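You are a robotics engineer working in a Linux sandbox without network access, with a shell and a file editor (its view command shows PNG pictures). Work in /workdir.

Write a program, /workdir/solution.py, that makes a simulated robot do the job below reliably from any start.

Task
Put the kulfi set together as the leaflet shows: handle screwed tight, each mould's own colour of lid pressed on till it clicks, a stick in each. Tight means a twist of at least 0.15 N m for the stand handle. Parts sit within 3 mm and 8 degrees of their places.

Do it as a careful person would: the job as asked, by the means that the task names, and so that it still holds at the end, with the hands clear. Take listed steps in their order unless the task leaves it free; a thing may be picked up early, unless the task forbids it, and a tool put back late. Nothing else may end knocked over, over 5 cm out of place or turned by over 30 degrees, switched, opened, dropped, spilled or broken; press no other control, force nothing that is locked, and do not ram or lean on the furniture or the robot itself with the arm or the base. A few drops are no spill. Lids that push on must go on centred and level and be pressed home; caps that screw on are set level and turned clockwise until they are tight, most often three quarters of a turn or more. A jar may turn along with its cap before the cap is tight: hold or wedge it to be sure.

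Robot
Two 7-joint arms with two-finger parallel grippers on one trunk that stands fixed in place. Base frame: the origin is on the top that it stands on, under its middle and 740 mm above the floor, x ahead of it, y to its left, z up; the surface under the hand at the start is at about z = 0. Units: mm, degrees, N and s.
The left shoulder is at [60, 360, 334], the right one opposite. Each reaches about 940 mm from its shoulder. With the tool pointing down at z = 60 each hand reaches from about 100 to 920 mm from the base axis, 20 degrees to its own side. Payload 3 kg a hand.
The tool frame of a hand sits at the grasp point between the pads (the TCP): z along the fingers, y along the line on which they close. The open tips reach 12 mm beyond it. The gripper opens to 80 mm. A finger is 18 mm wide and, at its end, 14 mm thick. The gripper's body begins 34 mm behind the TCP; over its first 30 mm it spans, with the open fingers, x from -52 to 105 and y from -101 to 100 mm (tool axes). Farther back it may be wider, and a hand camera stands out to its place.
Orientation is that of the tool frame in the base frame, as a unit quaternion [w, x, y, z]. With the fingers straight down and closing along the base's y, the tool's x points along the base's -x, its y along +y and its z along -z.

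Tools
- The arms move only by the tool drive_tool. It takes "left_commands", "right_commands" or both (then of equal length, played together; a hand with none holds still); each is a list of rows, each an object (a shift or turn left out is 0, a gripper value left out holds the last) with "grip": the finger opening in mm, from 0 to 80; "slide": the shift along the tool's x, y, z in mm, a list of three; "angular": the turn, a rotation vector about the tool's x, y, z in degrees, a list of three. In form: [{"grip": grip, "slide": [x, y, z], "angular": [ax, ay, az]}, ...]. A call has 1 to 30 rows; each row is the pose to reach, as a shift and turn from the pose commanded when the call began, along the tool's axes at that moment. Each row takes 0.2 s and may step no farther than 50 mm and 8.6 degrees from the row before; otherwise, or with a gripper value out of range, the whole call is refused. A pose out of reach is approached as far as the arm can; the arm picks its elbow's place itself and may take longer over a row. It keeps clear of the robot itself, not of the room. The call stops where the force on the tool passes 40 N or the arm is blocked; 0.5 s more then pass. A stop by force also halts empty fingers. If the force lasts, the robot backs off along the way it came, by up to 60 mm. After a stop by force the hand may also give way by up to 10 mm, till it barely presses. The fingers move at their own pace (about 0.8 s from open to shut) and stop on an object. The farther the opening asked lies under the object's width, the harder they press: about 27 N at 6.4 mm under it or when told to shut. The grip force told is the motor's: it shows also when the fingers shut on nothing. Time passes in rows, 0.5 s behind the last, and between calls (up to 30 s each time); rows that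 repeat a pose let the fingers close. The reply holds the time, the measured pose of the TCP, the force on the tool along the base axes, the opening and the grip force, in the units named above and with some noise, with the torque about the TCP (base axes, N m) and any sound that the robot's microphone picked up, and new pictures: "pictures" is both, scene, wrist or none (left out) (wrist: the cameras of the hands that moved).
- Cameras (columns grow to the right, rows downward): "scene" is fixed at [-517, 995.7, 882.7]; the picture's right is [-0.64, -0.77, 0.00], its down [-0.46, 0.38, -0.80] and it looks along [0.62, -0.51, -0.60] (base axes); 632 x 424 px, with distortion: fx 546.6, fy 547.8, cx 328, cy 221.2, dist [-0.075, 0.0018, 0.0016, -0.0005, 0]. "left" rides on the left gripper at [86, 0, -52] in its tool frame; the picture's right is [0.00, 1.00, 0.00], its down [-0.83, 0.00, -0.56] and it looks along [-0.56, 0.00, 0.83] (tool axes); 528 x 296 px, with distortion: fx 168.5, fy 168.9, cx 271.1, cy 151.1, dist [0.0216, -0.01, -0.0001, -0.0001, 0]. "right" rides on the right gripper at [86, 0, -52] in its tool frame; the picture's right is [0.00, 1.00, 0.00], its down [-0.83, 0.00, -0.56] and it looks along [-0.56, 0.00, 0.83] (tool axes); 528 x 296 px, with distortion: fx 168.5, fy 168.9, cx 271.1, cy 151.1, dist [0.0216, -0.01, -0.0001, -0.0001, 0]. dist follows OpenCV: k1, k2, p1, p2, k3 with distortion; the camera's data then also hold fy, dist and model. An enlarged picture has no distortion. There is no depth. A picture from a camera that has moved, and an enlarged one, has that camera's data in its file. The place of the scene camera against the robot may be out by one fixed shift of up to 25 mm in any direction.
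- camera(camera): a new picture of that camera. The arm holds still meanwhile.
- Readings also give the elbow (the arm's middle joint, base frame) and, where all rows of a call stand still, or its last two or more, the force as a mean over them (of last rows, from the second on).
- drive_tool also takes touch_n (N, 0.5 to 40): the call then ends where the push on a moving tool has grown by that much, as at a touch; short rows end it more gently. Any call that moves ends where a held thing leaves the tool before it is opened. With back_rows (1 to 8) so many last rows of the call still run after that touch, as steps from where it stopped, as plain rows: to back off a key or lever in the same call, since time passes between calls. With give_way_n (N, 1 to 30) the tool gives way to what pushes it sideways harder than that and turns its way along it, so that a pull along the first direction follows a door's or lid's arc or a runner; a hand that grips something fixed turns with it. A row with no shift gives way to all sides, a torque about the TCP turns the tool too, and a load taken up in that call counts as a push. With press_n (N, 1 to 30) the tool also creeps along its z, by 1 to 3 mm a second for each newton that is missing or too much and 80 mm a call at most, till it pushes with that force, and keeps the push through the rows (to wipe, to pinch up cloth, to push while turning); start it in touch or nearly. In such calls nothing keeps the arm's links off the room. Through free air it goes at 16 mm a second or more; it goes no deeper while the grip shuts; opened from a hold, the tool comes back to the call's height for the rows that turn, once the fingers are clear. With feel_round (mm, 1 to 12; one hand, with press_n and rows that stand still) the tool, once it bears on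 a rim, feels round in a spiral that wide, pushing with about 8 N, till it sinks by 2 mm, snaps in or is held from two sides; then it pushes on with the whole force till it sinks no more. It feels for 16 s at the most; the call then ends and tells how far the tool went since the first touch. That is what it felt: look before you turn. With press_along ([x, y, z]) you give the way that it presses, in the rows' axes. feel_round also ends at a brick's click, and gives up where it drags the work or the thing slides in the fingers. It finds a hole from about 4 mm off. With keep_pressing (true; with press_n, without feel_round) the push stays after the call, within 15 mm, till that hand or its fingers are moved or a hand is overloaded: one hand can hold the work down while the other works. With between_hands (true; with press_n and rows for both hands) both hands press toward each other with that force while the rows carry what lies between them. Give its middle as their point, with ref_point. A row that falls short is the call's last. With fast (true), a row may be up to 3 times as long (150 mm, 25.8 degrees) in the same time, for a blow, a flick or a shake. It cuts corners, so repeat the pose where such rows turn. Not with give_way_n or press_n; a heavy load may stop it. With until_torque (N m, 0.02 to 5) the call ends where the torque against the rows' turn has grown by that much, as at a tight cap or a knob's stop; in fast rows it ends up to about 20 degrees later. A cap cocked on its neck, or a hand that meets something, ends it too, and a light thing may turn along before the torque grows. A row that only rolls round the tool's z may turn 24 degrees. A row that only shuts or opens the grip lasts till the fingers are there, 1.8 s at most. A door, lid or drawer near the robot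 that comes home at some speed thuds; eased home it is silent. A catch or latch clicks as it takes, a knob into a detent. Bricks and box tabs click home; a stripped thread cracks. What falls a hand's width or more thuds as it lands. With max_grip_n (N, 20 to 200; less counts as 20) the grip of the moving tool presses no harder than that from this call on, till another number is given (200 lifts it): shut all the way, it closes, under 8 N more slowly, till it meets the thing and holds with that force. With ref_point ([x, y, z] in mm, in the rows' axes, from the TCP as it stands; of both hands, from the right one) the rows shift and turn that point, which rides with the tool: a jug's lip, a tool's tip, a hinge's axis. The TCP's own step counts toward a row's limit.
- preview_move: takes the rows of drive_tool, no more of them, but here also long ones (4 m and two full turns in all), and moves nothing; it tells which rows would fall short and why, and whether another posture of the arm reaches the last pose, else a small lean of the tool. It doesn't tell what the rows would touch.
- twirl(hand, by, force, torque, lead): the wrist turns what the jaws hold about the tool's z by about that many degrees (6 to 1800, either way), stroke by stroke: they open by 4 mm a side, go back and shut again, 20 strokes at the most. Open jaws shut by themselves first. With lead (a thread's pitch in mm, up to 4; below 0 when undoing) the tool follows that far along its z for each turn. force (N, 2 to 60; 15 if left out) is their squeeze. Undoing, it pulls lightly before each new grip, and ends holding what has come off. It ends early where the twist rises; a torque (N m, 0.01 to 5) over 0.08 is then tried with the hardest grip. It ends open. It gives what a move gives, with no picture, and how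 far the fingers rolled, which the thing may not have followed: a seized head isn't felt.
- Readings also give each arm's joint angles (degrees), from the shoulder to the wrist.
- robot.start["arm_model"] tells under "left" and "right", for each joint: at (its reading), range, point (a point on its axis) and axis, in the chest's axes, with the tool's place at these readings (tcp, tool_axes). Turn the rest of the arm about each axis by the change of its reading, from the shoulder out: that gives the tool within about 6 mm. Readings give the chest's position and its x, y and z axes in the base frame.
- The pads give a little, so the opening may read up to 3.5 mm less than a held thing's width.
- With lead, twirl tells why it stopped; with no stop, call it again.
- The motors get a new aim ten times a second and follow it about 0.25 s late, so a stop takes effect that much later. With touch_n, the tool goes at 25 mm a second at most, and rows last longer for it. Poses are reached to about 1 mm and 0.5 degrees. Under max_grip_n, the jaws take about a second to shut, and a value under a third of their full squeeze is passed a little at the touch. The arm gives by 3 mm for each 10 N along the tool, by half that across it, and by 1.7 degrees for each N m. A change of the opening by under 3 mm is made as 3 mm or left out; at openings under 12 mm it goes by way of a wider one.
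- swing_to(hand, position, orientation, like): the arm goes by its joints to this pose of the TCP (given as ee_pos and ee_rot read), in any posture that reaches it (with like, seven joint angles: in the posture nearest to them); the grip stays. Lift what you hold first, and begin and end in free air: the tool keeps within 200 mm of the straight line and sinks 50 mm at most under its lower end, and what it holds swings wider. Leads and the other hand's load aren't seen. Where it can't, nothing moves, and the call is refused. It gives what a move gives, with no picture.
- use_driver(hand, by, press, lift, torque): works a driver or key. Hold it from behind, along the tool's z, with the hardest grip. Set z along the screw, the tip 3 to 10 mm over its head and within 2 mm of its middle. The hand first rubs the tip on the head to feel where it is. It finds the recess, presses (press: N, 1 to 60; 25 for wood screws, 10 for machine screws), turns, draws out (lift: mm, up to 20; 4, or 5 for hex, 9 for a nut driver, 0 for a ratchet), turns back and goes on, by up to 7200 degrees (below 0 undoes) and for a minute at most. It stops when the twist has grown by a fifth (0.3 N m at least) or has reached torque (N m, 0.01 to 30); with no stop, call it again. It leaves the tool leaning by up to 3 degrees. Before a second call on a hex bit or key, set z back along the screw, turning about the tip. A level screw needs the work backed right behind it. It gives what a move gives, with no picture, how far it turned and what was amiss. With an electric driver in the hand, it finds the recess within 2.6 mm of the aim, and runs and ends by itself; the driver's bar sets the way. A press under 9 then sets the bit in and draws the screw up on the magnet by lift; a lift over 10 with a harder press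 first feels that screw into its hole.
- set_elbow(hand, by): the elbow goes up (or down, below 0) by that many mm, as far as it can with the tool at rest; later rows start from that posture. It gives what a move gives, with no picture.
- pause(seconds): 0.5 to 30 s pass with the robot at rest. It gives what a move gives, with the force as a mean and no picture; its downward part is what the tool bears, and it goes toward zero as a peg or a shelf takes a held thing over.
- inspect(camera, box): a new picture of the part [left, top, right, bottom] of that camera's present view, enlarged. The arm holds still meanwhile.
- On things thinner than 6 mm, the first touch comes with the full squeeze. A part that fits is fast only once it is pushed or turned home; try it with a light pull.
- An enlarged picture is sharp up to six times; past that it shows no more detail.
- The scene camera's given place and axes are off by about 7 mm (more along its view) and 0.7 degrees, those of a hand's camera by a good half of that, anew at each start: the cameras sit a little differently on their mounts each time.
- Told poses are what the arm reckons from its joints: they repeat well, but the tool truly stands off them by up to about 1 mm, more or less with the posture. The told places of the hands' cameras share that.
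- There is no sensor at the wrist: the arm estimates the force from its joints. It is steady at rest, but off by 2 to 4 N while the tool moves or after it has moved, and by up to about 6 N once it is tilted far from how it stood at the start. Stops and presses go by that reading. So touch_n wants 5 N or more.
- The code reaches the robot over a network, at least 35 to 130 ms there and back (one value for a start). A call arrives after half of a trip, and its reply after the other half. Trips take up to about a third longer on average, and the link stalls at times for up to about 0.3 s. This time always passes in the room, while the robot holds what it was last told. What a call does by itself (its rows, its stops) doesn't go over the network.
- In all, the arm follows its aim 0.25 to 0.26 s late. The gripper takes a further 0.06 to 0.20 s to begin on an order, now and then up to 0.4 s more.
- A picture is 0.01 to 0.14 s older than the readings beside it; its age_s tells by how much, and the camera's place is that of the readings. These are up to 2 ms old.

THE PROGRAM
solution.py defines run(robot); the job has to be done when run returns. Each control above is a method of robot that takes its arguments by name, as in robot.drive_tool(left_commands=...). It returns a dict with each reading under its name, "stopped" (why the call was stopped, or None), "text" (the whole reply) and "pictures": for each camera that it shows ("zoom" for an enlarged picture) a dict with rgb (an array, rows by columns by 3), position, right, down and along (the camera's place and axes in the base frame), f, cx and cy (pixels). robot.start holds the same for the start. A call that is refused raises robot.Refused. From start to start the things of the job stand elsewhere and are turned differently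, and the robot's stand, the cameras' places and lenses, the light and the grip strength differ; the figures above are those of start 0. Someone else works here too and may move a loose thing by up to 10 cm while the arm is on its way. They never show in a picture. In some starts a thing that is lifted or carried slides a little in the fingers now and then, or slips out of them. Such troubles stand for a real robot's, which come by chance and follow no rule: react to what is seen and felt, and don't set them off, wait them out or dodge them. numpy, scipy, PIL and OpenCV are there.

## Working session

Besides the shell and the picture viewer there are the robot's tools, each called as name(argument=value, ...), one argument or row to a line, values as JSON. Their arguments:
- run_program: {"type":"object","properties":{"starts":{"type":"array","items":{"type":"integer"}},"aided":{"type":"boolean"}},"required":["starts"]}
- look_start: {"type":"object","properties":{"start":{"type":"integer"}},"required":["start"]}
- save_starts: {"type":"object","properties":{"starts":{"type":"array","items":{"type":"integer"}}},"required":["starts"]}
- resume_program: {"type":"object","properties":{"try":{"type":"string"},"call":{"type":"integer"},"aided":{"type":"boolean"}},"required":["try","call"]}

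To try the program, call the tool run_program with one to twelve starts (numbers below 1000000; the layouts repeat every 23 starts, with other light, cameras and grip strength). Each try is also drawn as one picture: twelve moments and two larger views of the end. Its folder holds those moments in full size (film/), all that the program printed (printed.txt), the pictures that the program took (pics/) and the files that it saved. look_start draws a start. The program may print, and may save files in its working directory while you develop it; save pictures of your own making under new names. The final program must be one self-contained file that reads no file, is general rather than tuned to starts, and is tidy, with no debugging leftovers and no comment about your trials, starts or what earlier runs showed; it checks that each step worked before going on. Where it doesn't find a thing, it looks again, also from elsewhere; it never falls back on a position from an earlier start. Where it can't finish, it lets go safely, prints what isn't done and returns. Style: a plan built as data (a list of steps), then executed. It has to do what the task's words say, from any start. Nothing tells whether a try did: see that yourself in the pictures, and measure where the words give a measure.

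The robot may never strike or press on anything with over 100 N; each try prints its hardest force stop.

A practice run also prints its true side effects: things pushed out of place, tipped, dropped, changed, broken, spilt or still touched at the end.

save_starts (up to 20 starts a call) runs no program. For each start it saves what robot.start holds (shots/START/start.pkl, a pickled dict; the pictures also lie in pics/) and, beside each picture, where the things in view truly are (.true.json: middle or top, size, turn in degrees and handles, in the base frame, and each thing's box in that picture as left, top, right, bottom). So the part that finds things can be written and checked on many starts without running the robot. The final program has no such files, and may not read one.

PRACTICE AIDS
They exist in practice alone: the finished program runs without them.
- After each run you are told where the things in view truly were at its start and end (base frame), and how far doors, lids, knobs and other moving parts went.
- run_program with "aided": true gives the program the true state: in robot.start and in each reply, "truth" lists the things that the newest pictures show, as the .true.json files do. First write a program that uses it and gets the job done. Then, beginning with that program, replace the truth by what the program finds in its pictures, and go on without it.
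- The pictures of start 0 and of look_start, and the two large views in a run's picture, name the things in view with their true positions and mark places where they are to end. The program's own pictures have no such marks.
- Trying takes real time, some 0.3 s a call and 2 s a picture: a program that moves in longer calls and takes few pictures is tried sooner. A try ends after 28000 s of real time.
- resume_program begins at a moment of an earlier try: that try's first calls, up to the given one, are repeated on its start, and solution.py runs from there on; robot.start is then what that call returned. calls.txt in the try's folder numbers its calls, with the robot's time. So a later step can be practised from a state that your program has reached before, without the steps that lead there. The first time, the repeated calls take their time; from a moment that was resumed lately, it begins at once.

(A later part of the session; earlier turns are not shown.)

```bash
cd /workdir && cat src/b_vision.py
```

```text
# --------------------------------------------------------------------------------------- vision

LIKELY, SURE = 0.25, 0.25  # the least likeness of a good guess, and the least quality of a good fit


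class View:
    """A picture of the hand's camera, with the hand as it was when the picture was taken."""

    def __init__(self, picture, mount, in_hand, gap, table=None):
        self.picture, self.gap, self.table = picture, round(gap), table
        self.told = np.eye(4)
        self.told[:3] = np.transpose([picture[key] for key in ('right', 'down', 'along', 'position')])
        self.camera, self.hand = self.told @ mount, self.told @ inv(in_hand)
        self.size = np.array(picture['rgb'].shape[1::-1])

    def image(self):
        return cv2.GaussianBlur(self.picture['rgb'].astype(np.float32), (0, 0), 0.7)

    def colours(self):
        return colour_maps(self.image, self.table)

    def free(self):
        """The part of the picture that the hand leaves free."""
        u, v = np.meshgrid(*(np.arange(4, side, 8) for side in self.size))
        free = self.in_sight(self.eye + 240 * self.rays(u.ravel(), v.ravel())).reshape(u.shape)
        return cv2.resize(cv2.erode(free.astype(np.float32), None), self.size.tolist())

    @property
    def eye(self):
        return self.camera[:3, 3]

    def rays(self, u, v):
        lens = self.picture
        return unit(np.stack([u - lens['cx'], v - lens['cy'], lens['f'] + 0 * u], -1)) @ self.camera[:3, :3].T

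    def project(self, points):
        x, y, z = np.moveaxis(moved(inv(self.camera), points), -1, 0)
        x, y, lens = x / np.maximum(z, 1), y / np.maximum(z, 1), self.picture
        if 'dist' in lens:
            r2 = np.minimum(x * x + y * y, 4)
            stretch = 1 + r2 * (lens['dist'][0] + r2 * lens['dist'][1])
            x, y = x * stretch, y * stretch
        pixels = np.stack([lens['f'] * x + lens['cx'], lens.get('fy', lens['f']) * y + lens['cy']], -1)
        return np.where(z[..., None] > 1, pixels, -10)

    def shows(self, points):
        pixels = self.project(points)
        return ((pixels > 3) & (pixels < self.size - 4)).all(-1)

    def sample(self, points, image, border=cv2.BORDER_CONSTANT):
        """The image's values at a 2-D array of points."""
        return cv2.remap(image, self.project(points).astype(np.float32), None, cv2.INTER_LINEAR, borderMode=border)

    def tinted(self, points, colour):
        """The picture's colours at the points, and a weight that is 1 where they match the given one."""
        image = np.dstack([self.image, self.colours[..., COLOURS.index(colour)]])
        values = self.sample(points, image, cv2.BORDER_REPLICATE)
        return values[..., :3], 0.3 + 0.7 * values[..., 3]

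    def in_sight(self, points, owners=(), others=()):
        """Which points are not hidden by the hand, by the things that they lie on, or by others."""
        span = norm(self.eye - points, axis=1, keepdims=True)
        steps = np.minimum(np.r_[1:6, 7:span.max():3], span - 20)
        rays = points[:, None] + steps[..., None] * unit(self.eye - points)[:, None]
        clear = distance_to(fingers(self.gap) + PALM[:1], moved(inv(self.hand), rays)) > 1.5
        clear &= distance_to(owners, rays) > -0.3
        for other in others:
            if other.distance(rays[::4, ::4]).min() < 20:
                clear &= other.distance(rays) > 1.2
        return clear.all(1)

    def outline(self, thing, others):
        """The visible edge points of a thing, and for each the direction across its edge."""
        points, tangents = thing.edges(self.eye)
        keep = self.shows(points) & self.in_sight(points, [thing], others)
        return points[keep], unit(np.cross(tangents, self.eye - points))[keep]

    def contrast(self, points, normals, colour):
        """How much of an edge of that colour the picture has at each point (0 to 1)."""
        (left, left_weight), (right, right_weight) = (self.tinted(points + s * normals, colour) for s in (-0.9, 0.9))
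        difference = norm(left - right, axis=-1)
        return difference / (difference + 15) * np.maximum(left_weight, right_weight)

    def snap(self, points, normals, colour, reach):
        """How far along each normal the picture has its edge, and how sure that is (0 to 1)."""
        step = 0.1
        offsets = np.arange(-reach - 1, reach + 1.01, step)
        colours, weights = self.tinted(points[:, None] + offsets[:, None] * normals[:, None], colour)
        slope = norm(gaussian_filter1d(colours, 0.25 / step, axis=1, order=1), axis=2) / step
        peak = slope[:, 10:-10].argmax(1) + 10
        before, top, after = (slope[np.arange(len(peak)), peak + k] for k in (-1, 0, 1))
        fraction = np.clip((before - after) / np.minimum(before - 2 * top + after, -1e-6) / 2, -1, 1)
        faint = 6 if colour == 'black' else 12
        sure = top ** 2 / (top ** 2 + faint ** 2) * (top >= np.maximum(before, after)) * weights.max(1)
        return offsets[peak] + step * fraction, sure


def fit(views, thing, others, frame, search, spread):
    """The pose near the thing's at which its edges lie on the pictures', led by the share of edges that do.

    `search` and `spread` each hold three shifts along and three turns about the axes of `frame`:
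    how far to search, and how far the thing is likely to be off.
    """
    def outlines(by):
        trial = Thing(thing.kind, frame @ pose(by[:3], by[3:]) @ inv(frame) @ thing.T)
        found = [(view, *view.outline(trial, others)) for view in views]
        return trial.T, [outline for outline in found if len(outline[1]) >= 12]

    def in_frame(found):
        _, points, normals = zip(*found)
        return moved(inv(frame), np.concatenate(points)), np.concatenate(normals) @ frame[:3, :3]

    _, seen = outlines(np.zeros(6))
    if not seen:
        return 0.0, thing.T
    levers = [1, 1, 1] + [np.radians(norm(np.cross(e, in_frame(seen)[0]), axis=1).max()) for e in np.eye(3)]
    ranges = [np.linspace(-s, s, 2 * int(np.ceil(s * lever / 1.5)) + 1) for s, lever in zip(search, levers)]
    trials = np.array(list(itertools.product(*ranges)))
    scores = []
    for batch in np.array_split(trials, len(trials) // 2000 + 1):
        shifts, score = frame @ pose(batch[:, :3], batch[:, 3:]) @ inv(frame), 0
        for view, points, normals in seen:
            few = slice(None, None, len(points) // 150 + 1)
            score += view.contrast(moved(shifts, points[few]), normals[few], thing.colour).mean(1) / len(seen)
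        scores.append(score)
    doubt = 0.004 * norm(trials / spread, axis=1)
    by = trials[(np.concatenate(scores) - doubt).argmax()]

    for reach in (1.2, 0.8, 0.6):
        _, seen = outlines(by)
        if not seen:
            return 0.0, thing.T
        offsets, sure = np.hstack([view.snap(points, normals, thing.colour, reach) for view, points, normals in seen])
        points, normals = in_frame(seen)
        slopes = np.c_[normals, np.radians(np.cross(points - by[:3], normals))]
        stiffness, change = 1 / np.square(spread), np.zeros(6)
        for _ in range(6):
            misfit = offsets - slopes @ change
            weights = sure / (1 + (misfit / (reach / 3)) ** 2) * 600 / len(points)
            change = np.linalg.solve(slopes.T * weights @ slopes + np.diag(stiffness),
                                     slopes.T * weights @ offsets - stiffness * by)
        by = by + change
    quality = (sure * (abs(offsets - slopes @ change) < 0.35)).mean()
    return quality, frame @ pose(by[:3], by[3:]) @ inv(frame) @ thing.T


def solve_mount(sightings):
    """The camera's offset from its told pose, and the misfit left, from (view, pose) pairs of one standing holder."""
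    seen = []
    for view, T in sightings:
        points, normals = view.outline(Thing('holder', T), [])
        offsets, sure = view.snap(points, normals, 'white', 0.6)
        rays = points + offsets[:, None] * normals - view.eye
        planes = unit(np.cross(rays, np.cross(normals, rays))) @ view.camera[:3, :3]
        seen.append((view.told, moved(inv(T), points), planes * sure[:, None]))

    def misfit(x):
        mount, T = pose(x[:3], x[3:6]), sightings[0][1] @ pose(x[6:9], x[9:])
        gaps = [(moved(inv(told @ mount) @ T, points) * planes).sum(1) for told, points, planes in seen]
        return np.concatenate(gaps + [0.05 * x[:3], 0.3 * x[3:6], np.full(10, 0.15 * T[2, 3])])

    result = least_squares(misfit, np.zeros(12), loss='soft_l1', f_scale=0.2)
    return pose(result.x[:3], result.x[3:6]), np.quantile(abs(result.fun), 0.9)


COLOURS = ('pink', 'green', 'yellow', 'white', 'black', 'wood', 'table')


def colour_maps(image, table):
    """How well each pixel matches each of COLOURS (0 to 1), judged against the table's colour."""
    red, green, blue = np.moveaxis(np.log((image + 8) / (table + 8)), -1, 0)
    u, v, light = red - green, blue - green, (red + green + blue) / 3
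    pink, yellow = ramp(u + v, 0.12, 0.24), ramp(0.25 * light - v, 0.27, 0.38) * ramp(u, -0.4, -0.25)
    plain = ramp(abs(u + v), 0.22, 0.12)
    maps = [pink, ramp(u, -0.3, -0.5) * ramp(u + v, -0.3, -0.5), yellow,
            ramp(v - u, 0.16, 0.28) * ramp(light, -0.1, 0.2) * plain,
            ramp(light, 0.15, -0.1) * ramp(v - u - 0.4 * light, 0.26, 0.38) * plain,
            ramp(0.4 * light - v, 0.1, 0.2) * ramp(u, -0.2, -0.12) * (1 - yellow),
            ramp(abs(u), 0.16, 0.1) * ramp(abs(v - 0.2 * light), 0.14, 0.08)]
    return np.stack(maps, -1).astype(np.float32)


class Overview:
    """Wide pictures merged into level layers of colour, in which the things are looked for."""
    CELL = 3.0
    X, Y = np.meshgrid(np.arange(-300, 900, CELL), np.arange(-450, 1000, CELL), indexing='ij')

    def __init__(self, views):
        self.views = views
        floor = self.points(0)[150:290:4, 120:390:4]
        self.table = np.median(np.concatenate([view.sample(floor, view.image)[view.shows(floor)] for view in views]), 0)
        for view in views:
            view.table = self.table
        self.maps = [np.dstack([view.colours * view.free[..., None], view.free]) for view in views]
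        self.layer, self.bare = functools.lru_cache(None)(self.layer), functools.lru_cache(None)(self.bare)

    def points(self, z):
        return np.stack([self.X, self.Y, z + 0 * self.X], -1)

    def layer(self, z):
        points = self.points(z)
        total = sum(np.dstack([view.sample(points, maps[..., :4].copy()), view.sample(points, maps[..., 4:].copy())])
                    for view, maps in zip(self.views, self.maps))
        return dict(zip(COLOURS, np.moveaxis(total[..., :-1] / (total[..., -1:] + 0.3), -1, 0).copy()))

    def match(self, thing, heights):
        """For each cell, how well the thing would fit there: its colour inside it, and none around it."""
        cells = int(norm(thing.shape.bounds, axis=1).max() / self.CELL) + 6
        x, y = self.CELL * np.mgrid[-cells:cells + 1, -cells:cells + 1]
        score = 0
        for z in heights:
            inside = thing.distance(np.stack([x, y, z + 0 * x], -1)) < 0
            gap = self.CELL * cv2.distanceTransform((~inside).astype(np.uint8), cv2.DIST_L2, 5)
            around = (gap > 3.5) & (gap < 13)
            kernel = (inside / inside.sum() - around / around.sum()).astype(np.float32)
            score = score + cv2.filter2D(self.layer(z)[thing.colour], -1, kernel)
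        return score / len(heights)

    def likeness(self, thing):
        """How well the thing's silhouette is filled with its colour, and its surround is not (0 to 1)."""
        total = seen = 0
        for view, maps in zip(self.views, self.maps):
            skin = thing.skin
            u, v = view.project(skin[view.shows(skin)]).round().astype(int).T
            inside = np.zeros(maps.shape[:2], np.uint8)
            inside[v, u] = 1
            inside = cv2.morphologyEx(inside, cv2.MORPH_CLOSE, None)
            around = cv2.dilate(inside, None, iterations=4) > cv2.dilate(inside, None)
            if len(u) > 0.7 * len(skin) and maps[v, u, -1].mean() > 0.7:
                colour = maps[..., COLOURS.index(thing.colour)]
                total += colour[inside > 0].mean() * (1 - colour[around].mean()) ** 2
                seen += 1
        return total / (seen + 0.2)

    def guesses(self, kind, colour, stances, heights, taken):
        """The few places, clear of what is `taken`, where such a thing fits best; each with its likeness."""
        scores = np.array([self.match(Thing(kind, T, colour), heights) for T in stances])
        best = scores.max(0) * (self.bare(150) > 0.25)
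        found = []
        for _ in range(40):
            i, j = np.unravel_index(best.argmax(), best.shape)
            if len(found) == 8 or best[i, j] < 0.12:
                break
            thing = Thing(kind, pose((self.X[i, j], self.Y[i, j], 0)) @ stances[scores[:, i, j].argmax()], colour)
            if not overlaps(thing, taken):
                found.append((self.likeness(thing), thing))
            best[np.hypot(self.X - self.X[i, j], self.Y - self.Y[i, j]) < 25] = 0
        return found

    def bare(self, radius):
        """For each cell, the share of bare table within `radius` of it."""
        kernel = disc(radius / self.CELL).astype(np.float32)
        return cv2.filter2D(self.layer(2)['table'], -1, kernel / kernel.sum())

    def inset(self):
        """For each cell, how far it lies inside the part of the table that is surely clear of its edge."""
        hull = cv2.convexHull(np.argwhere(self.bare(90) > 0.8)[:, ::-1].astype(np.int32))
        inside = cv2.fillConvexPoly(np.zeros(self.X.shape, np.uint8), hull, 1)
        return self.CELL * cv2.distanceTransform(inside, cv2.DIST_L2, 5)

    def on_table(self, points):
        cells = ((points[:, :2] - (self.X[0, 0], self.Y[0, 0])) / self.CELL).astype(int)
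        return self.bare(150)[tuple(np.clip(cells, 0, np.array(self.X.shape) - 1).T)] > 0.25


class Hunt:
    """Looks for a part in any pose: the one in which its colour fills its outline in all views, and no more."""

    def __init__(self, kind, colour, views, others):
        self.kind, self.colour, self.others = kind, colour, others
        self.random, shape = np.random.default_rng(0), SHAPES[kind]
        self.centre, skin = pose(shape.bounds.mean(0)), shape.skin[:60]
        probes = np.concatenate([skin + depth * shape.outward(skin) for depth in (-1.5, 3)])
        self.probes = moved(inv(self.centre), probes)
        self.evidence = [self.weigh(view) for view in views]

    def weigh(self, view):
        """For each pixel: how far off the known things are, the match of colour, the way to unexplained colour."""
        depth, explained = np.full(view.size[::-1], 2000, np.float32), np.zeros(view.size[::-1], np.float32)
        for thing in self.others:
            skin = thing.skin[view.shows(thing.skin)]
            u, v = view.project(skin).round().astype(int).T
            np.minimum.at(depth, (v, u), norm(skin - view.eye, axis=1).astype(np.float32))
            if thing.colour in (self.colour, None):
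                explained[v, u] = 1
        scale = view.picture['f'] / view.eye[2]
        depth = cv2.erode(depth, None, iterations=int(np.ceil(1.3 * scale))) * (view.free > 0.5)
        explained = cv2.dilate(explained, None, iterations=int(np.ceil(3 * scale))) + (view.free < 0.5)
        match = view.colours[..., COLOURS.index(self.colour)] * np.where(explained, 0.7, 1)
        way = cv2.distanceTransform((match < 0.75).astype(np.uint8), cv2.DIST_L2, 3).clip(0, 999) / scale
        return view, np.dstack([depth, match, way]).astype(np.float32)

    def scores(self, frames, blur):
        points, total = moved(frames, self.probes), 0
        for view, maps in self.evidence:
            depth, match, way = np.moveaxis(view.sample(points, maps), -1, 0)
            match = np.maximum(match, np.exp(-way / blur))
            inside, around = np.split(np.where(norm(points - view.eye, axis=-1) > depth + 4, 0.6, match), 2, axis=1)
            total += 2 * inside.mean(1) - around.mean(1)
        return total / len(self.evidence) + 0.03 * np.minimum(points[:, :60, 2].min(1), 0)

    def seeds(self, count, allowed):
        """Frames turned any way, on the rays through unexplained colour; half of them near the table."""
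        places = []
        for view, maps in self.evidence:
            v, u = np.nonzero(maps[..., 1] > 0.75)
            if len(u):
                rays = view.rays(*self.random.choice(np.c_[u, v], 4 * count).T)
                heights = self.random.uniform(0, self.random.choice((22, 150), len(rays)))
                points = view.eye + rays * ((heights - view.eye[2]) / np.minimum(rays[:, 2], -0.1))[:, None]
                places += list(points[allowed(points)][:count // len(self.evidence)])
        places = np.reshape(places, (-1, 3))
        return pose(places, Rotation.random(len(places), self.random).as_rotvec(degrees=True))

    def guesses(self, allowed):
        """The few poses that fit best, as things, from places for which `allowed` holds."""
        frames = self.seeds(5000, allowed)
        if not len(frames):
            return []
        scores, lever = self.scores(frames, 10), np.radians(norm(self.probes, axis=1).max())
        for k, step in enumerate(np.geomspace(14, 0.6, 20)):
            frames = frames[np.argsort(-scores)[:max(24, 120 - 12 * k)]]
            noise = step * self.random.normal(size=(24, 6)) * self.random.random((24, 1))
            noise[0] = 0
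            trials = frames[:, None] @ pose(noise[:, :3], noise[:, 3:] / lever)
            scores = self.scores(trials.reshape(-1, 4, 4), 0.7 * step).reshape(len(frames), -1)
            frames, scores = trials[np.arange(len(frames)), scores.argmax(1)], scores.max(1)
        found = []
        for k in np.argsort(-scores):
            thing = Thing(self.kind, frames[k] @ inv(self.centre), self.colour)
            alike = any(thing.resembles(other) and abs(thing.T[:3, 2] @ other.T[:3, 2]) > 0.94 for other in found)
            if scores[k] > max(0.72, scores.max() - 0.2) and not alike and distance_to(self.others, thing.middle) > -2:
                found.append(thing)
        return found[:4]


def identify(guess, views, others):
    """The part as it truly lies, from enlarged pictures of where it is guessed to be; None if they don't show it."""
    kind, colour, shape = guess.kind, guess.colour, guess.shape
    hunted = Hunt(kind, colour, views, others).guesses(lambda points: norm(points - guess.middle, axis=1) < 80)
    trials = [guess.T] + [thing.T @ end for thing in hunted for end in shape.stances[:1 if kind == 'stick' else 3:2]]
    turn, twist, centre = 300 / max(shape.bounds.max(), 40), 4 * (kind == 'holder'), pose(shape.height / 2 * UP)
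    quality, T = max((fit(views, Thing(kind, T, colour), others, T @ centre, (1.5, 1.5, 3, turn, turn, twist),
                          (3, 3, 3, turn, turn, twist + 0.01)) for T in trials), key=lambda result: result[0])
    thing = Thing(kind, T, colour)
    rest_on_table(thing)
    return thing if quality >= SURE else None
```

```bash
cd /workdir && cat src/c_arm.py
```

```text
# -------------------------------------------------------------------------------------- the arm

def hand_pose(place, yaw, roll=0.0, tilt=0.0):
    """The fingers point down; with a tilt above zero, the camera's side of the hand is lifted."""
    return pose(place) @ spin(yaw) @ spin(roll, AHEAD) @ spin(180 + tilt, LEFT)


def polar(T):
    """Azimuth, radius and height about the shoulder; then yaw against the azimuth, roll and tilt."""
    out, (x_up, y_up, z_up) = T[..., :3, 3] - SHOULDER, T[..., 2, :3].T
    yaw = wrapped(bearing(T[..., :3, 1]) - 90 - bearing(out), -45)
    roll, tilt = np.degrees([np.arctan2(y_up, np.hypot(x_up, z_up)), np.arctan2(x_up, -z_up)])
    return np.stack([bearing(out), norm(out[..., :2], axis=-1), T[..., 2, 3], yaw, roll, tilt], -1)


def from_polar(course):
    azimuth, radius, height, yaw, roll, tilt = np.transpose(course)
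    place = SHOULDER * (1, 1, 0) + radius[..., None] * direction(azimuth)
    return raised(hand_pose(place, azimuth + yaw, roll, tilt), height)


def eased(steps):
    """Shares of a way that takes so many full steps, with a gentle start and stop."""
    count = int(np.ceil(steps)) + 2
    speeds = np.minimum(np.minimum(np.arange(count) + 1, count - np.arange(count)), 3)
    return np.cumsum(speeds) / speeds.sum()


def effort(poses, step=42.0):
    """The rows that it takes to get to each pose of a finely drawn path."""
    shifts = norm(np.diff(poses[:, :3, 3], axis=0), axis=1)
    turns = np.degrees(norm(np.diff(poses[:, :3, :3], axis=0), axis=(1, 2)) / np.sqrt(2))
    return np.r_[0, np.cumsum(np.maximum(shifts / step, turns / 7.5) + 1e-6)]


def paced(poses, step=42.0):
    """The poses, one a row, that follow a finely drawn path."""
    rows = effort(poses, step)
    wanted = rows[-1] * eased(rows[-1])
    return list(from_polar(np.transpose([np.interp(wanted, rows, column) for column in polar(poses).T])))


def sweep(start, end, step=42.0):
    """Poses from start to end, in an arc about the shoulder."""
    return paced(from_polar(np.linspace(polar(start), polar(end), 30)), step)


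def handy(T):
    """Whether the fingers point downward enough for the arm to work so."""
    roll, tilt = polar(T).T[4:]
    return (abs(roll) < 28) & (-55 < tilt) & (tilt < 68)


def leeway(T):
    """Roughly how far the elbow and the wrist's roll are from their limits; below zero if past them."""
    axis = T[..., :3, 2]
    heel = T[..., :3, 3] - 207 * axis
    to_elbow = SHOULDER + 300 * UP - heel
    wrist = heel + 88 * unit(to_elbow - (to_elbow * axis).sum(-1, keepdims=True) * axis)
    roll = wrapped(bearing(T[..., :3, 1]) - 90 - bearing(heel - SHOULDER), -45)
    span = norm(wrist - SHOULDER, axis=-1)
    return np.min([span - 218, 690 - span, 3 * (roll + 170), 3 * (80 - roll)], 0)


class Arm:
    """Drives one arm by absolute poses. `aim` is the pose commanded, `pose` the one measured."""

    def __init__(self, robot, side):
        self.robot, self.side, self.clicks = robot, side, 0
        self.load = self.hold = self.width = None  # what it carries, its pose in the hand, its width there
        self.read(robot.start)
        self.aim, self.adrift = self.pose, True
        self.lens, self.mount, self.table = robot.start['pictures'][side], np.eye(4), None
        self.in_hand = inv(self.pose) @ View(self.lens, self.mount, np.eye(4), self.gap).told

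    def read(self, reply):
        w, x, y, z = reply[f'{self.side}_ee_rot']
        self.pose = pose(reply[f'{self.side}_ee_pos'], Rotation.from_quat((x, y, z, w)).as_rotvec(degrees=True))
        self.gap, self.joints = reply[f'{self.side}_finger_gap'], reply[f'{self.side}_joint angles']
        self.twist, self.elbow = reply[f'{self.side}_wrist_torque'][2], reply[f'{self.side}_elbow'][2]
        self.clicks += 'snap' in reply.get('text', '')
        if self.load:
            self.load.T = self.pose @ self.hold
        return reply.get('stopped')

    def rows(self, path):
        rows, last = [], np.zeros(3)
        for T in path:
            step = inv(self.aim) @ T
            turn = Rotation.from_matrix(step[:3, :3]).as_rotvec(degrees=True)
            last = min(turn, turn - 360 * unit(turn), key=lambda option: norm(option - last))
            rows.append({'slide': step[:3, 3].tolist(), 'angular': last.tolist()})
        return rows

    def can_follow(self, path):
        rows = self.rows(path)[::-(len(path) // 30 + 1)][::-1]
        return 'fall short' not in self.robot.preview_move(**{f'{self.side}_commands': rows})['text']

    def drive(self, path, **options):
        """Follow the poses, one a row. Returns why the arm stopped early, or None."""
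        while len(path):
            rows = self.rows(path[:30])
            jumps = norm(np.diff([row['angular'] for row in rows], axis=0), axis=1) > 8.5
            rows = rows[:jumps.argmax() + 1] if jumps.any() else rows
            stopped = self.read(self.robot.drive_tool(**{f'{self.side}_commands': rows}, **options))
            self.aim, path = path[len(rows) - 1], path[len(rows):]
            if stopped or norm(self.aim[:3, 3] - self.pose[:3, 3]) > 12:
                self.aim, self.adrift = self.pose, True
                return stopped or 'fell short'
        return None

    def follow(self, path):
        stopped = self.drive(path)
        if stopped:
            raise Trouble(f'the arm stopped: {stopped}')

    def move(self, goal, step=42.0):
        self.follow(sweep(self.aim, goal, step))

    def push_down(self, goal, heights, force):
        """Go straight down through the heights over the goal till the force is felt. Returns the height reached."""
        stopped = self.drive(raised(goal, heights), touch_n=force)
        height = self.pose[2, 3] - goal[2, 3]
        if stopped:
            self.aim = raised(goal, height)
        return height

    def descend(self, goal, entry, end):
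        """Feel the way down to `end` mm over the goal; slowly at `entry`, where things meet, and near the end."""
        heights = [entry + 5]
        while heights[-1] > end:
            heights.append(max(end, heights[-1] - (4.5 if end + 18 < heights[-1] < entry - 6 else 1.5)))
        self.move(raised(goal, heights[0]), 20)
        return self.push_down(goal, heights, 7)

    def grip(self, gap, **options):
        """Returns why the fingers stopped early, or None."""
        stopped = self.read(self.robot.drive_tool(**{f'{self.side}_commands': [{'grip': gap}]}, **options))
        if stopped:
            self.aim, self.adrift = self.pose, True
        return stopped

    def holds(self, width):
        return -4.5 < self.gap - width < 2.5

    def swing(self, goal, joints):
        """Go by the joints, into the posture nearest to these angles."""
        x, y, z, w = Rotation.from_matrix(goal[:3, :3]).as_quat().tolist()
        stopped = self.read(self.robot.swing_to(hand=self.side, position=goal[:3, 3].tolist(), orientation=[w, x, y, z],
                                                like=[float(angle) for angle in joints]))
        self.aim, self.adrift = self.pose if stopped else goal, bool(stopped)

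    def settle(self):
        """Lift an elbow that has sagged, and undo what stops have left between the arm's own aim and ours."""
        if self.elbow < 570:
            self.read(self.robot.set_elbow(hand=self.side, by=150))
        if self.adrift or norm(self.aim[:3, 3] - self.pose[:3, 3]) > 1.5:
            self.swing(self.aim, self.joints)

    def view(self, picture):
        return View(picture, self.mount, self.in_hand, self.gap, self.table)

    def look(self):
        return self.view(self.robot.camera(camera=self.side)['pictures'][self.side])

    def look_at(self, things, margin=12):
        """An enlarged picture that holds the things."""
        wide = self.view(self.lens)
        wide.camera = self.pose @ self.in_hand @ self.mount
        pixels = wide.project(np.concatenate([thing.skin for thing in things]))
        low = np.clip(pixels.min(0) - margin, 0, wide.size - 50)
        high = np.clip(pixels.max(0) + margin, low + 50, wide.size)
        reply = self.robot.inspect(camera=self.side, box=[int(edge) for edge in (*low, *high)])
        return self.view(reply['pictures']['zoom'])


# ------------------------------------------------------------------------------------- planning

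# A pose that the hand can come down to, or to `rise` over it; `turn` tells which of a part's equal poses it serves.
Way = namedtuple('Way', 'cost T rise turn gap grip thing', defaults=[0, None, None, None, None])


def ranked(ways):
    return sorted(ways, key=lambda way: way.cost)


class Room:
    """A map of how high things stand, grown by several margins. It tells how low the hand may go."""
    CELL, CORNER, SIZE = 1.5, np.array([-300, -500]), np.array([900, 1070])
    MARGINS, PRICES = (1.5, 4.5, 9, 18), np.array([9, 4, 1.5, 0])

    def __init__(self, things):
        points, heights = np.concatenate([thing.skin for thing in things]), np.full(self.SIZE, -99, np.float32)
        np.maximum.at(heights.ravel(), self.cells(points), points[:, 2].astype(np.float32))
        self.maps = [np.maximum(cv2.dilate(heights, disc(margin / self.CELL)) + margin, 1).ravel()
                     for margin in self.MARGINS]

    def cells(self, points):
        i, j = (np.clip((points[..., k] - self.CORNER[k]) / self.CELL, 0, self.SIZE[k] - 1).astype(int) for k in (0, 1))
        return i * self.SIZE[1] + j

    def floor(self, poses, skin):
        """For each margin and pose, how far the skin would have to be raised; below zero if it may be lowered."""
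        points = moved(poses, skin)
        cells, heights = self.cells(points), points[..., 2].astype(np.float32)
        return np.array([(layer[cells] - heights).max(1) for layer in self.maps])

    def ways(self, frame, turns, hand, gap, slack, hover, sight):
        """Of the poses frame @ turns @ hand, those that can be had to within `slack`, the cheapest first.

        The hand comes straight down from `hover` over them, where its camera should see the point `sight`.
        """
        poses = frame @ turns @ hand
        yaw, roll, tilt = polar(poses).T[3:]
        reach = np.minimum(leeway(poses), leeway(raised(poses, hover)))
        costs = np.maximum(0, 25 - reach) / 6 + abs(yaw + 10) / 80 + abs(roll) / 3 + abs(tilt) / 12
        keep = (reach >= 0) & handy(poses)
        slack, poses, turns, costs = (slack + 0 * costs)[keep], poses[keep], turns[keep], costs[keep]
        rises = np.maximum(self.floor(poses, hand_skin(round(gap))), 0)
        prices = np.where(rises <= slack, self.PRICES[:, None] + 4 * rises / (slack + 1), np.inf)
        lines = sight + np.linspace(0.15, 1, 40)[:, None] * (moved(raised(poses, hover), EYE[None]) - sight)
        costs += prices.min(0) + 5 * (self.maps[1][self.cells(lines)] > lines[..., 2]).any(1)
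        rises = rises[prices.argmin(0), np.arange(len(poses))]
        return ranked(Way(*way, gap) for way in zip(costs, poses, rises, turns) if way[0] < np.inf)

    def route(self, start, goal, gap, load=None, sag=0):
        """The cheapest of several ways up, across and down, or None.

        A load (its skin in the tool's frame) is carried low, so that a slip does it no harm, with room to `sag`.
        """
        a, b, t, laden = polar(start), polar(goal), np.linspace(0, 1, 60), load is not None
        per_mm, hump = np.array([np.degrees(2 / (a[1] + b[1])), 1]), np.sin(np.pi * t)
        aside = unit(((b - a)[:2] / per_mm + (0.01, 0))[::-1] * (-1, 1)) * per_mm
        bulges = (0, 50, -50, 110, -110, 180, -180) if laden else (0, 110, -110)
        least, best = np.inf, None
        for bulge, turned in itertools.product(bulges, (t, ramp(t, 0, 0.5), ramp(t, 0.5, 1))):
            course = a + (b - a) * np.c_[t, t, 0 * t, turned, turned, turned]
            course[:, :2] += bulge * np.outer(hump, aside)
            if course[:, 1].min() < min(141, a[1], b[1]) - 1:
                continue
            level = from_polar(course)
            travel = 42 * effort(level)
            floors = np.maximum(self.floor(level, hand_skin(round(gap))),
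                                self.floor(level, load) + sag if laden else (b[2] - a[2]) * t)
            floors[:, [0, -1]] = np.maximum(floors[:, [0, -1]], (0, b[2] - a[2]))
            for (price, floor), arch in itertools.product(zip(self.PRICES[1:], floors[1:]), (0, 70, 140)):
                rises = (floor - (1.2 if laden else 0.6) * abs(travel - travel[:, None])).max(1) + arch * hump
                across = raised(level, rises)
                poses = np.array([start, *across, goal])
                heights = np.maximum(0, poses[1:, 2, 3] - min(a[2], b[2]))
                cost = 3 * price + np.diff(effort(poses)) @ (1 + laden * heights / 40)
                if cost < least and leeway(across[1:-1]).min() >= min(0, 1.2 * leeway(start)):
                    least, best = cost, across
        if best is None:
            return None
        up, down = (sweep(*ends, 20 if laden else 42) if abs(ends[0][2, 3] - ends[1][2, 3]) > 0.5 else [ends[1]]
                    for ends in ((start, best[0]), (best[-1], goal)))
        return up + paced(best) + down
```

```bash
cd /workdir && sed -n 1,380p src/d_job.py
```

```text
# -------------------------------------------------------------------------------------- the job

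class Grip:
    """A pose of the hand on a part. The fingertips must reach `depth` below the grasp point."""

    def __init__(self, T, width, depth, fits=False):
        self.T, self.width, self.depth, self.fits = T, width, depth, fits


def grips(height, width, tilts, fits=(), depth=8.5, yaw=0):
    """Grips across a part's axis, with the hand tilted against the part; `fits` are the tilts that can fit it."""
    return [Grip(hand_pose(height * UP, yaw, 0, tilt), width, depth, tilt in fits) for tilt in tilts]


FROM_ABOVE, FROM_BELOW = range(-99, 100, 9), [*range(-171, -116, 9), *range(117, 181, 9)]
FROM_ASIDE, ACROSS = [*range(-126, -53, 9), *range(54, 127, 9)], (-108, -90, -72, 72, 90, 108)
GRIPS = {
    'base': grips(44, 21, FROM_ABOVE),
    'holder': grips(20, 28, FROM_ABOVE, range(-36, 55), yaw=30),
    'handle': grips(82, 30, FROM_ABOVE, [0]) + grips(6, 27, FROM_BELOW) + grips(42, 12.2, ACROSS),
    'mould': grips(80, 37.5, range(-27, 28, 9), range(-27, 28)) + grips(84, 37.5, FROM_ABOVE, range(-36, 37))
    + grips(8, 28, FROM_BELOW) + grips(50, 34, ACROSS) + grips(20, 30, ACROSS),
    'lid': grips(25, 13.6, [0], [0], 11) + grips(17, 43.8, FROM_ABOVE) + grips(-2, 43.8, FROM_BELOW)
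    + [Grip(pose((20, 0, 6.5), (0, -90, 0)) @ spin(side), 13, 9) for side in (-90, 90)],
    'stick': grips(104, 6, range(-126, 127, 9), range(-54, 64), 1.8) + grips(70, 6, FROM_ASIDE, range(-54, 64), 1.8)
    + grips(119, 6, ACROSS, depth=1.8),
}
Part = namedtuple('Part', 'force hover entry rests slack drop sag', defaults=[0, 0, (-3, 2.5), 0, 4, 12])
PARTS = {  # the grip's force; how far over its place a part is measured, first meets anything, may come to rest,
    # and may be let go; how far over the table it may be let go; how far it may slide down in the fingers
    'base': Part(40),
    'holder': Part(40, 55, 30),
    'handle': Part(40, 50, 6),
    'mould': Part(20, 85, 42),
    'lid': Part(30, 45, 11, (-2, 5), drop=8, sag=8),
    'stick': Part(20, 125, 90, (-8, 55), slack=45, drop=16, sag=30),
}
SEARCHES = [  # the poses in which a thing may stand, and the heights at which it is looked for
    ('base', [pose()], [2]),
    ('holder', spin(np.arange(0, 60, 5)), [2]),
    ('block', spin(np.arange(0, 180, 3)), [38]),
    ('handle', [pose()], [8, 38, 80]),
    ('mould', [pose()], [8, 38, 80]),
    ('lid', [pose()], [8]),
]
PATTERN = ('pink', 'green', 'yellow') * 2  # anticlockwise, from the seat on the leaflet's right
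KIT = Counter([('base', 'white'), ('holder', 'white'), ('block', 'wood'), ('handle', 'black')]
              + [(kind, colour) for kind in ('mould', 'lid') for colour in PATTERN] + [('stick', 'wood')] * 6)
HOLDER_ON_BASE, HANDLE_ON_STUD, HANDLE_HOME, MOULD_ON_BASE, LID_ON_MOULD, STICK_IN_LID = 44, 70, 66, 6, 75, -71
STATIONS = [(70, 340, 320, 0, 0, 35), (30, 400, 320, 0, 0, 15), (5, 340, 320, 0, 0, 38),
            (-40, 400, 320, 0, 0, 15), (-62, 340, 320, 0, 0, 35), (-62, 340, 320, -70, 0, 20)]
MORE_STATIONS = [(-45, 500, 340, -30, 0, 20), (-25, 290, 300, 0, 0, 45), (0, 460, 360, 0, 0, 15),
                 (40, 290, 300, 0, 0, 45), (50, 480, 320, 0, 0, 15), (85, 330, 300, 0, 0, 35)]
# How a load may have moved in the fingers: the picture's margin, then the search and the spread of its fit.
SHIFTED = 12, (3, 1, 5, 0, 5, 0), (1.2, 0.4, 2, 0.6, 1.5, 0.01)
TWISTED = 12, (3, 1, 5, 0, 5, 3), (1.2, 0.4, 2, 0.4, 1.5, 3)
SLID = 25, (1.5, 1, 30, 0, 0, 0), (1, 0.4, 8, 0.4, 0.5, 0.01)
SWUNG = 60, (9, 0, 18, 0, 28, 0), (5, 0.4, 9, 2, 12, 0.01)
ROLLED = 25, (3, 1.5, 3, 12, 9, 0), (2, 1, 2, 5, 5, 0.01)
SKEWS = (-65, -45, -25, 25, 45, 65)
NUDGES = [(0, 0, 0), (0, 0, 0), (1, 0, 0), (-1, 0, 0), (0, 1, 0), (0, -1, 0)]
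HOVER, PRESS = 60, 7
CLEAR_OF_ARM, EASY_REACH = (200, 220), (365, 385)  # the least and the wanted distance from the shoulder's axis
DETOUR = 20  # the cost of putting a part down and taking it anew


def posture(station):
    """Joint angles near those of the arm at ease at a station."""
    return [-station[0], -15, 0, 135, 0, 60 + station[5], station[3]]


def equal_turns(kind, step):
    """Turns that leave a part looking as it did."""
    turns = spin(np.arange(0, 360, 60 if kind == 'holder' else step))
    return np.r_[turns, turns @ SHAPES[kind].stances[2]] if kind == 'stick' else turns


def resting_poses(kind):
    """A part's stances, first the one from which it is taken to be fitted."""
    return SHAPES[kind].stances[1::-1] if kind == 'stick' else SHAPES[kind].stances


@functools.lru_cache(None)
def detours(kind, grip):
    """How often a part so held has to be put down and taken anew before it can be fitted."""
    if grip.fits:
        return 0
    for count, stance in enumerate(resting_poses(kind), 1):
        poses = stance @ equal_turns(kind, 30) @ grip.T
        lowest = moved(poses, hand_skin(round(grip.width + 7)))[..., 2].min(1)
        if (handy(poses) & (lowest + PARTS[kind].drop > 1.5)).any():
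            return count
    return 4


class Job:
    def __init__(self, robot):
        self.robot, self.arm = robot, Arm(robot, 'left')
        self.leaflet = self.block = self.overview = None
        self.stand = {}  # the base and what is fitted on it, by kind or by (kind, seat)
        self.loose = []
        self.leads = []  # where the part last handled came from and was to go
        self.calibrated, self.turned = False, 0

    # ---- moving

    def things(self, but=()):
        known = FIXTURES + [self.leaflet, self.block, *self.stand.values(), *self.loose]
        return [thing for thing in known if thing and thing not in but]

    def movables(self, but):
        return [thing for thing in self.loose if thing is not but and (thing.kind != 'stick' or thing.stray)]

    def go(self, ways, hover=0):
        """Go over the first of the ways that the arm can both get over and come down to, and return it."""
        arm, room, tried = self.arm, Room(self.things()), []
        load = (moved(arm.hold, arm.load.shape.skin[:500]), PARTS[arm.load.kind].sag) if arm.load else ()
        for way in ways:
            if any(norm((way.T - T) * (1, 1, 1, 0.01)) < 0.3 for T in tried):
                continue
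            path = room.route(arm.aim, raised(way.T, max(hover, way.rise)), arm.gap, *load)
            if path and arm.can_follow(path + [raised(way.T, way.rise)]):
                arm.follow(path)
                arm.settle()
                return way
            tried.append(way.T)
            if len(tried) == 20:
                break
        raise NoWay('there is no way there')

    def open_to(self, gap):
        if abs(self.arm.gap - gap) > 3 and self.arm.grip(gap):
            raise Trouble('the fingers met something')

    def look_over(self, target, distance, yaws=(0, -30, 30, -60, 60, -90), tilts=(0, 15, 30, 45)):
        """Put the camera at a distance from the target, facing it."""
        room, turns, ways = Room(self.things()), spin(bearing(target - SHOULDER) + np.array(yaws)), []
        for tilt in tilts:
            T = hand_pose((0, 0, 0), 0, 0, tilt)
            T = pose(-moved(T @ self.arm.in_hand, np.array([0, -0.1, 1]) * distance)) @ T
            ways += room.ways(pose(target), turns, T, 80, 90, 0, target + 25 * UP)
        self.go(ranked(ways))
        self.open_to(80)

    # ---- taking stock

    def look_round(self, stations):
        """Wide pictures from the stations. A twisted posture is undone there; an arm that is stuck swings free."""
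        arm, views = self.arm, []
        for station in sorted(stations, reverse=polar(arm.aim)[0] > 0):
            with contextlib.suppress(NoWay):
                self.go([Way(0, from_polar(station))])
                self.open_to(80)
                if abs(arm.joints[2]) > 45:
                    arm.swing(arm.aim, posture(station))
                views.append(arm.look())
        if not views:
            nearest = min(stations, key=lambda station: norm((from_polar(station) - arm.aim)[:3, 3]))
            arm.swing(from_polar(nearest), posture(nearest))
            raise Trouble('the arm could not look round')
        return views

    def survey(self):
        """Look round from above and take stock; look again from elsewhere if anything is missing."""
        views, decoys = [], []
        for stations in (STATIONS, MORE_STATIONS):
            views += self.look_round(stations)
            self.overview = Overview(views)
            self.arm.table = self.overview.table
            if self.calibrated:
                self.check_stock()
                self.search(decoys)
            else:
                self.take_stock()
            if not self.missing():
                return

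    def missing(self):
        return KIT - Counter((thing.kind, thing.colour) for thing in self.things())

    def standing_guesses(self):
        """Where in the overview the missing things may stand, the likeliest first."""
        guesses = [guess for kind, stances, heights in SEARCHES for colour in COLOURS if self.missing()[kind, colour]
                   for guess in self.overview.guesses(kind, colour, stances, heights, self.things())]
        return [thing for likeness, thing in sorted(guesses, key=lambda guess: -guess[0]) if likeness >= LIKELY]

    def take_stock(self):
        """Find the things in the overview, as they were laid out."""
        self.block, self.stand, self.loose = None, {}, []
        feet = self.overview.guesses('leaflet foot', 'white', spin(np.arange(-90, 91, 3)), [2], FIXTURES)
        self.leaflet = Thing('leaflet', feet[0][1].T) if feet else None
        for thing in self.standing_guesses():
            if not self.missing()[thing.kind, thing.colour] or overlaps(thing, self.things()):
                continue
            if thing.kind == 'base':
                self.stand['base'] = thing
            elif thing.kind == 'block':
                self.block = thing
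                self.loose += [Thing('stick', thing.T @ hole, 'wood') for hole in BLOCK_HOLES]
            else:
                self.loose.append(thing)

    def track(self, lead, group, height):
        """Follow things that stand together, if the overview has their lead at another place."""
        stances = pose(lead.place[2] * UP) @ spin(lead.heading + np.arange(-25, 26, 5))
        guesses = self.overview.guesses(lead.kind, lead.colour, stances, [height], FIXTURES + [self.leaflet])
        for likeness, guess in guesses[:1]:
            if norm(guess.place - lead.place) > 8 and likeness > self.overview.likeness(lead) + 0.15:
                shift = guess.T @ inv(lead.T)
                for thing in group:
                    thing.T = shift @ thing.T

    def check_stock(self):
        """Follow the stand and the block if they were moved; forget the parts that no longer stand where they did."""
        lead = self.stand.get('holder', self.stand['base'])
        self.track(lead, self.stand.values(), lead.place[2] + 2)
        sticks = [thing for thing in self.loose if thing.kind == 'stick' and thing.stands]
        self.track(self.block, [self.block, *sticks], 38)
        self.loose = [thing for thing in self.loose
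                      if thing in sticks or not thing.stands or self.overview.likeness(thing) >= LIKELY]

    def search(self, decoys):
        """Examine the places where the missing parts may be, till they are found. `decoys` are known to be false."""
        def within_reach(points):
            radius = norm((points - SHOULDER)[:, :2], axis=1)
            return (radius < 800) & (self.leaflet.distance(points) > 0) & self.overview.on_table(points)

        def guesses():
            for kind, colour in self.missing():
                for _ in range(self.missing()[kind, colour]):
                    yield from Hunt(kind, colour, self.overview.views, self.things()).guesses(within_reach)
            yield from self.leads
            yield from self.standing_guesses()

        for guess in guesses():
            if self.missing()[guess.kind, guess.colour] and not any(map(guess.resembles, decoys + self.things())):
                found = self.examine(guess)
                if found and not any(map(found.resembles, self.things())):
                    found.stray = True
                    self.loose.append(found)
                else:
                    decoys.append(guess)

    def examine(self, guess):
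        """Look closely, from several sides, at where a part may be. Returns the part as it lies, or None."""
        views, others = [], self.things()
        for yaws in ((70, 50, 30), (0, -20, 20), (-70, -50, -90), (-150, -125)):
            try:
                self.look_over(guess.middle, 210, yaws)
                views.append(self.arm.look_at([guess], 25))
            except Trouble:
                continue
        return identify(guess, views, others) if views else None

    # ---- measuring

    def measure(self, view, thing, search, spread, frame=None):
        """Fit a thing to a picture; it stays where it was if the picture doesn't show it."""
        others = [other for other in self.things() + [self.arm.load] if other and other is not thing]
        quality, T = fit([view], thing, others, pose(thing.middle) if frame is None else frame, search, spread)
        if quality >= SURE:
            thing.T = T
        return quality >= SURE

    def measure_resting(self, view, thing, reach, turn):
        return self.measure(view, thing, (reach, reach, 0, 0, 0, turn), (reach, reach, 0.4, 0.02, 0.02, turn + 0.01))

    def measure_stand(self, view, reach, turn):
        lead = self.stand.get('holder', self.stand['base'])
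        before = lead.T
        if not self.measure_resting(view, lead, reach, turn):
            raise Trouble('the stand is not where it was')
        for thing in self.stand.values():
            if thing is not lead:
                thing.T = lead.T @ inv(before) @ thing.T

    def glance_at_stand(self):
        self.measure_stand(self.arm.look_at([self.stand.get('holder', self.stand['base'])]), 6, 4)

    def look_over_stand(self):
        """Measure the base and the holder on it from above."""
        base, holder = self.stand['base'], self.stand.get('holder')
        self.look_over((holder or base).place, 190)
        self.measure_stand(self.arm.look_at([base, holder or base]), 12, 8 if holder else 30)

    def check_load(self):
        arm = self.arm
        if not arm.holds(arm.width):
            lost, arm.load = arm.load, None
            raise Trouble(f'the {lost} is not in the fingers')

    def measure_load(self):
        """Find how the load sits in the fingers now, as far as the camera shows it; it may have slid or swung."""
        arm, thing = self.arm, self.arm.load
        frame = arm.pose @ spin(np.degrees(np.arctan2(arm.hold[0, 2], arm.hold[2, 2])), LEFT)

        def refit(*searches):
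            trial = Thing(thing.kind, thing.T, thing.colour)
            for margin, search, spread in searches:
                self.check_load()
                quality, trial.T = fit([arm.look_at([trial], margin)], trial, self.things(), frame, search, spread)
            return quality, trial.T

        best = refit(SLID if thing.kind == 'stick' else TWISTED if thing.kind == 'holder' else SHIFTED)
        if best[0] < 0.55 and thing.kind != 'stick':
            other = refit(SWUNG, ROLLED, SHIFTED)
            best = other if other[0] > max(best[0] + 0.1, 0.4) else best
        if best[0] > 0.6 * SURE:
            thing.T, arm.hold = best[1], inv(arm.pose) @ best[1]

    # ---- handling

    def grasps(self, thing, but=(), skews=(0,)):
        """The ways to take hold of a thing, the cheapest first. Fingers that shut on it askew turn it their way."""
        others, turns, ways = self.things(but=[thing, *but]), equal_turns(thing.kind, 12), []
        room = Room(others)
        if thing.kind != 'holder':
            turns = spin(bearing(thing.T[2])) @ turns
        for skew, (rank, grip) in itertools.product(skews, enumerate(GRIPS[thing.kind])):
            poses = thing.T @ turns @ grip.T
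            pivots = inv(thing.T) @ pose(poses[:, :3, 3])
            gap = (grip.width + 18 * abs(direction(skew)[1])) / direction(skew)[0] + 12
            slack = abs(poses[:, 2, :3]) @ (9, 0, 11.5) - grip.depth
            for way in room.ways(thing.T, pivots @ spin(skew) @ inv(pivots) @ turns, grip.T, gap, slack, HOVER,
                                 thing.middle) if gap < 80 else ():
                if not skew or distance_to(others, moved(thing.T @ way.turn, thing.shape.skin[:80])).min() > 0:
                    ways.append(way._replace(cost=way.cost + rank / 15 + abs(skew) / 9, grip=grip, thing=thing))
        return ranked(ways)

    @staticmethod
    def placings(room, kind, hold, width, target, slack=None):
        """The ways to bring a part, so held, to the target, the cheapest first."""
        part = PARTS[kind]
        return room.ways(target, equal_turns(kind, 6), inv(hold), width + 7, part.slack if slack is None else slack,
                         part.hover, target[:3, 3] + (part.entry + 5) * UP)

    def take_hold(self, ways, measure):
        """Go over a thing, measure it, feel the way down and shut the fingers on it. Returns the way taken."""
        arm, way = self.arm, self.go(ways, HOVER)
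        thing, width = way.thing, way.grip.width
        self.open_to(way.gap)
        measure(thing)
        goal = raised(thing.T @ way.turn @ way.grip.T, way.rise)
        height = arm.descend(goal, min(50, thing.skin[:, 2].max() + 15 - goal[2, 3]), -1.5)
        if height > 3:
            raise Trouble(f'the fingers met something over the {thing}')
        arm.follow([raised(goal, height + 1.2)] * 2)
        if arm.grip(0, max_grip_n=PARTS[thing.kind].force) or not arm.holds(width):
            raise Trouble(f'the fingers missed the {thing}')
        return way

    def let_go(self, gap, rise=HOVER):
        self.arm.load = None
        self.arm.grip(gap)
        self.arm.move(raised(self.arm.aim, rise))

    def pick(self, ways):
        """Take up a loose part. It is forgotten as soon as the hand is over it, to be found anew if this fails."""
        arm = self.arm

        def measure(thing):
            self.loose.remove(thing)
            self.leads = self.leads[:1] + [Thing(thing.kind, thing.T, thing.colour)]
            turn = 0 if thing.stands and thing.kind != 'holder' else 6
            if not self.measure_resting(arm.look_at([thing], 20), thing, 12, turn):
                raise Trouble(f'the {thing} is not where it was')

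        way = self.take_hold(ways, measure)
        arm.load, arm.width, arm.hold = way.thing, way.grip.width, inv(arm.pose) @ way.thing.T @ way.turn
        arm.hold[1, 3] = inv(way.grip.T)[1, 3]
        arm.move(raised(arm.aim, 55 if way.thing.kind == 'stick' else 20), 12)
        self.check_load()
        return way

    def free_spots(self, near, size, avoid):
        """Places on the bare table, in easy reach and well clear of things."""
        points = self.overview.points(2)[::3, ::3]
        radius = norm((points - SHOULDER)[..., :2], axis=-1)
        room = np.minimum(distance_to(self.things(), points), self.leaflet.distance(points) - 40)
        for place in avoid:
```

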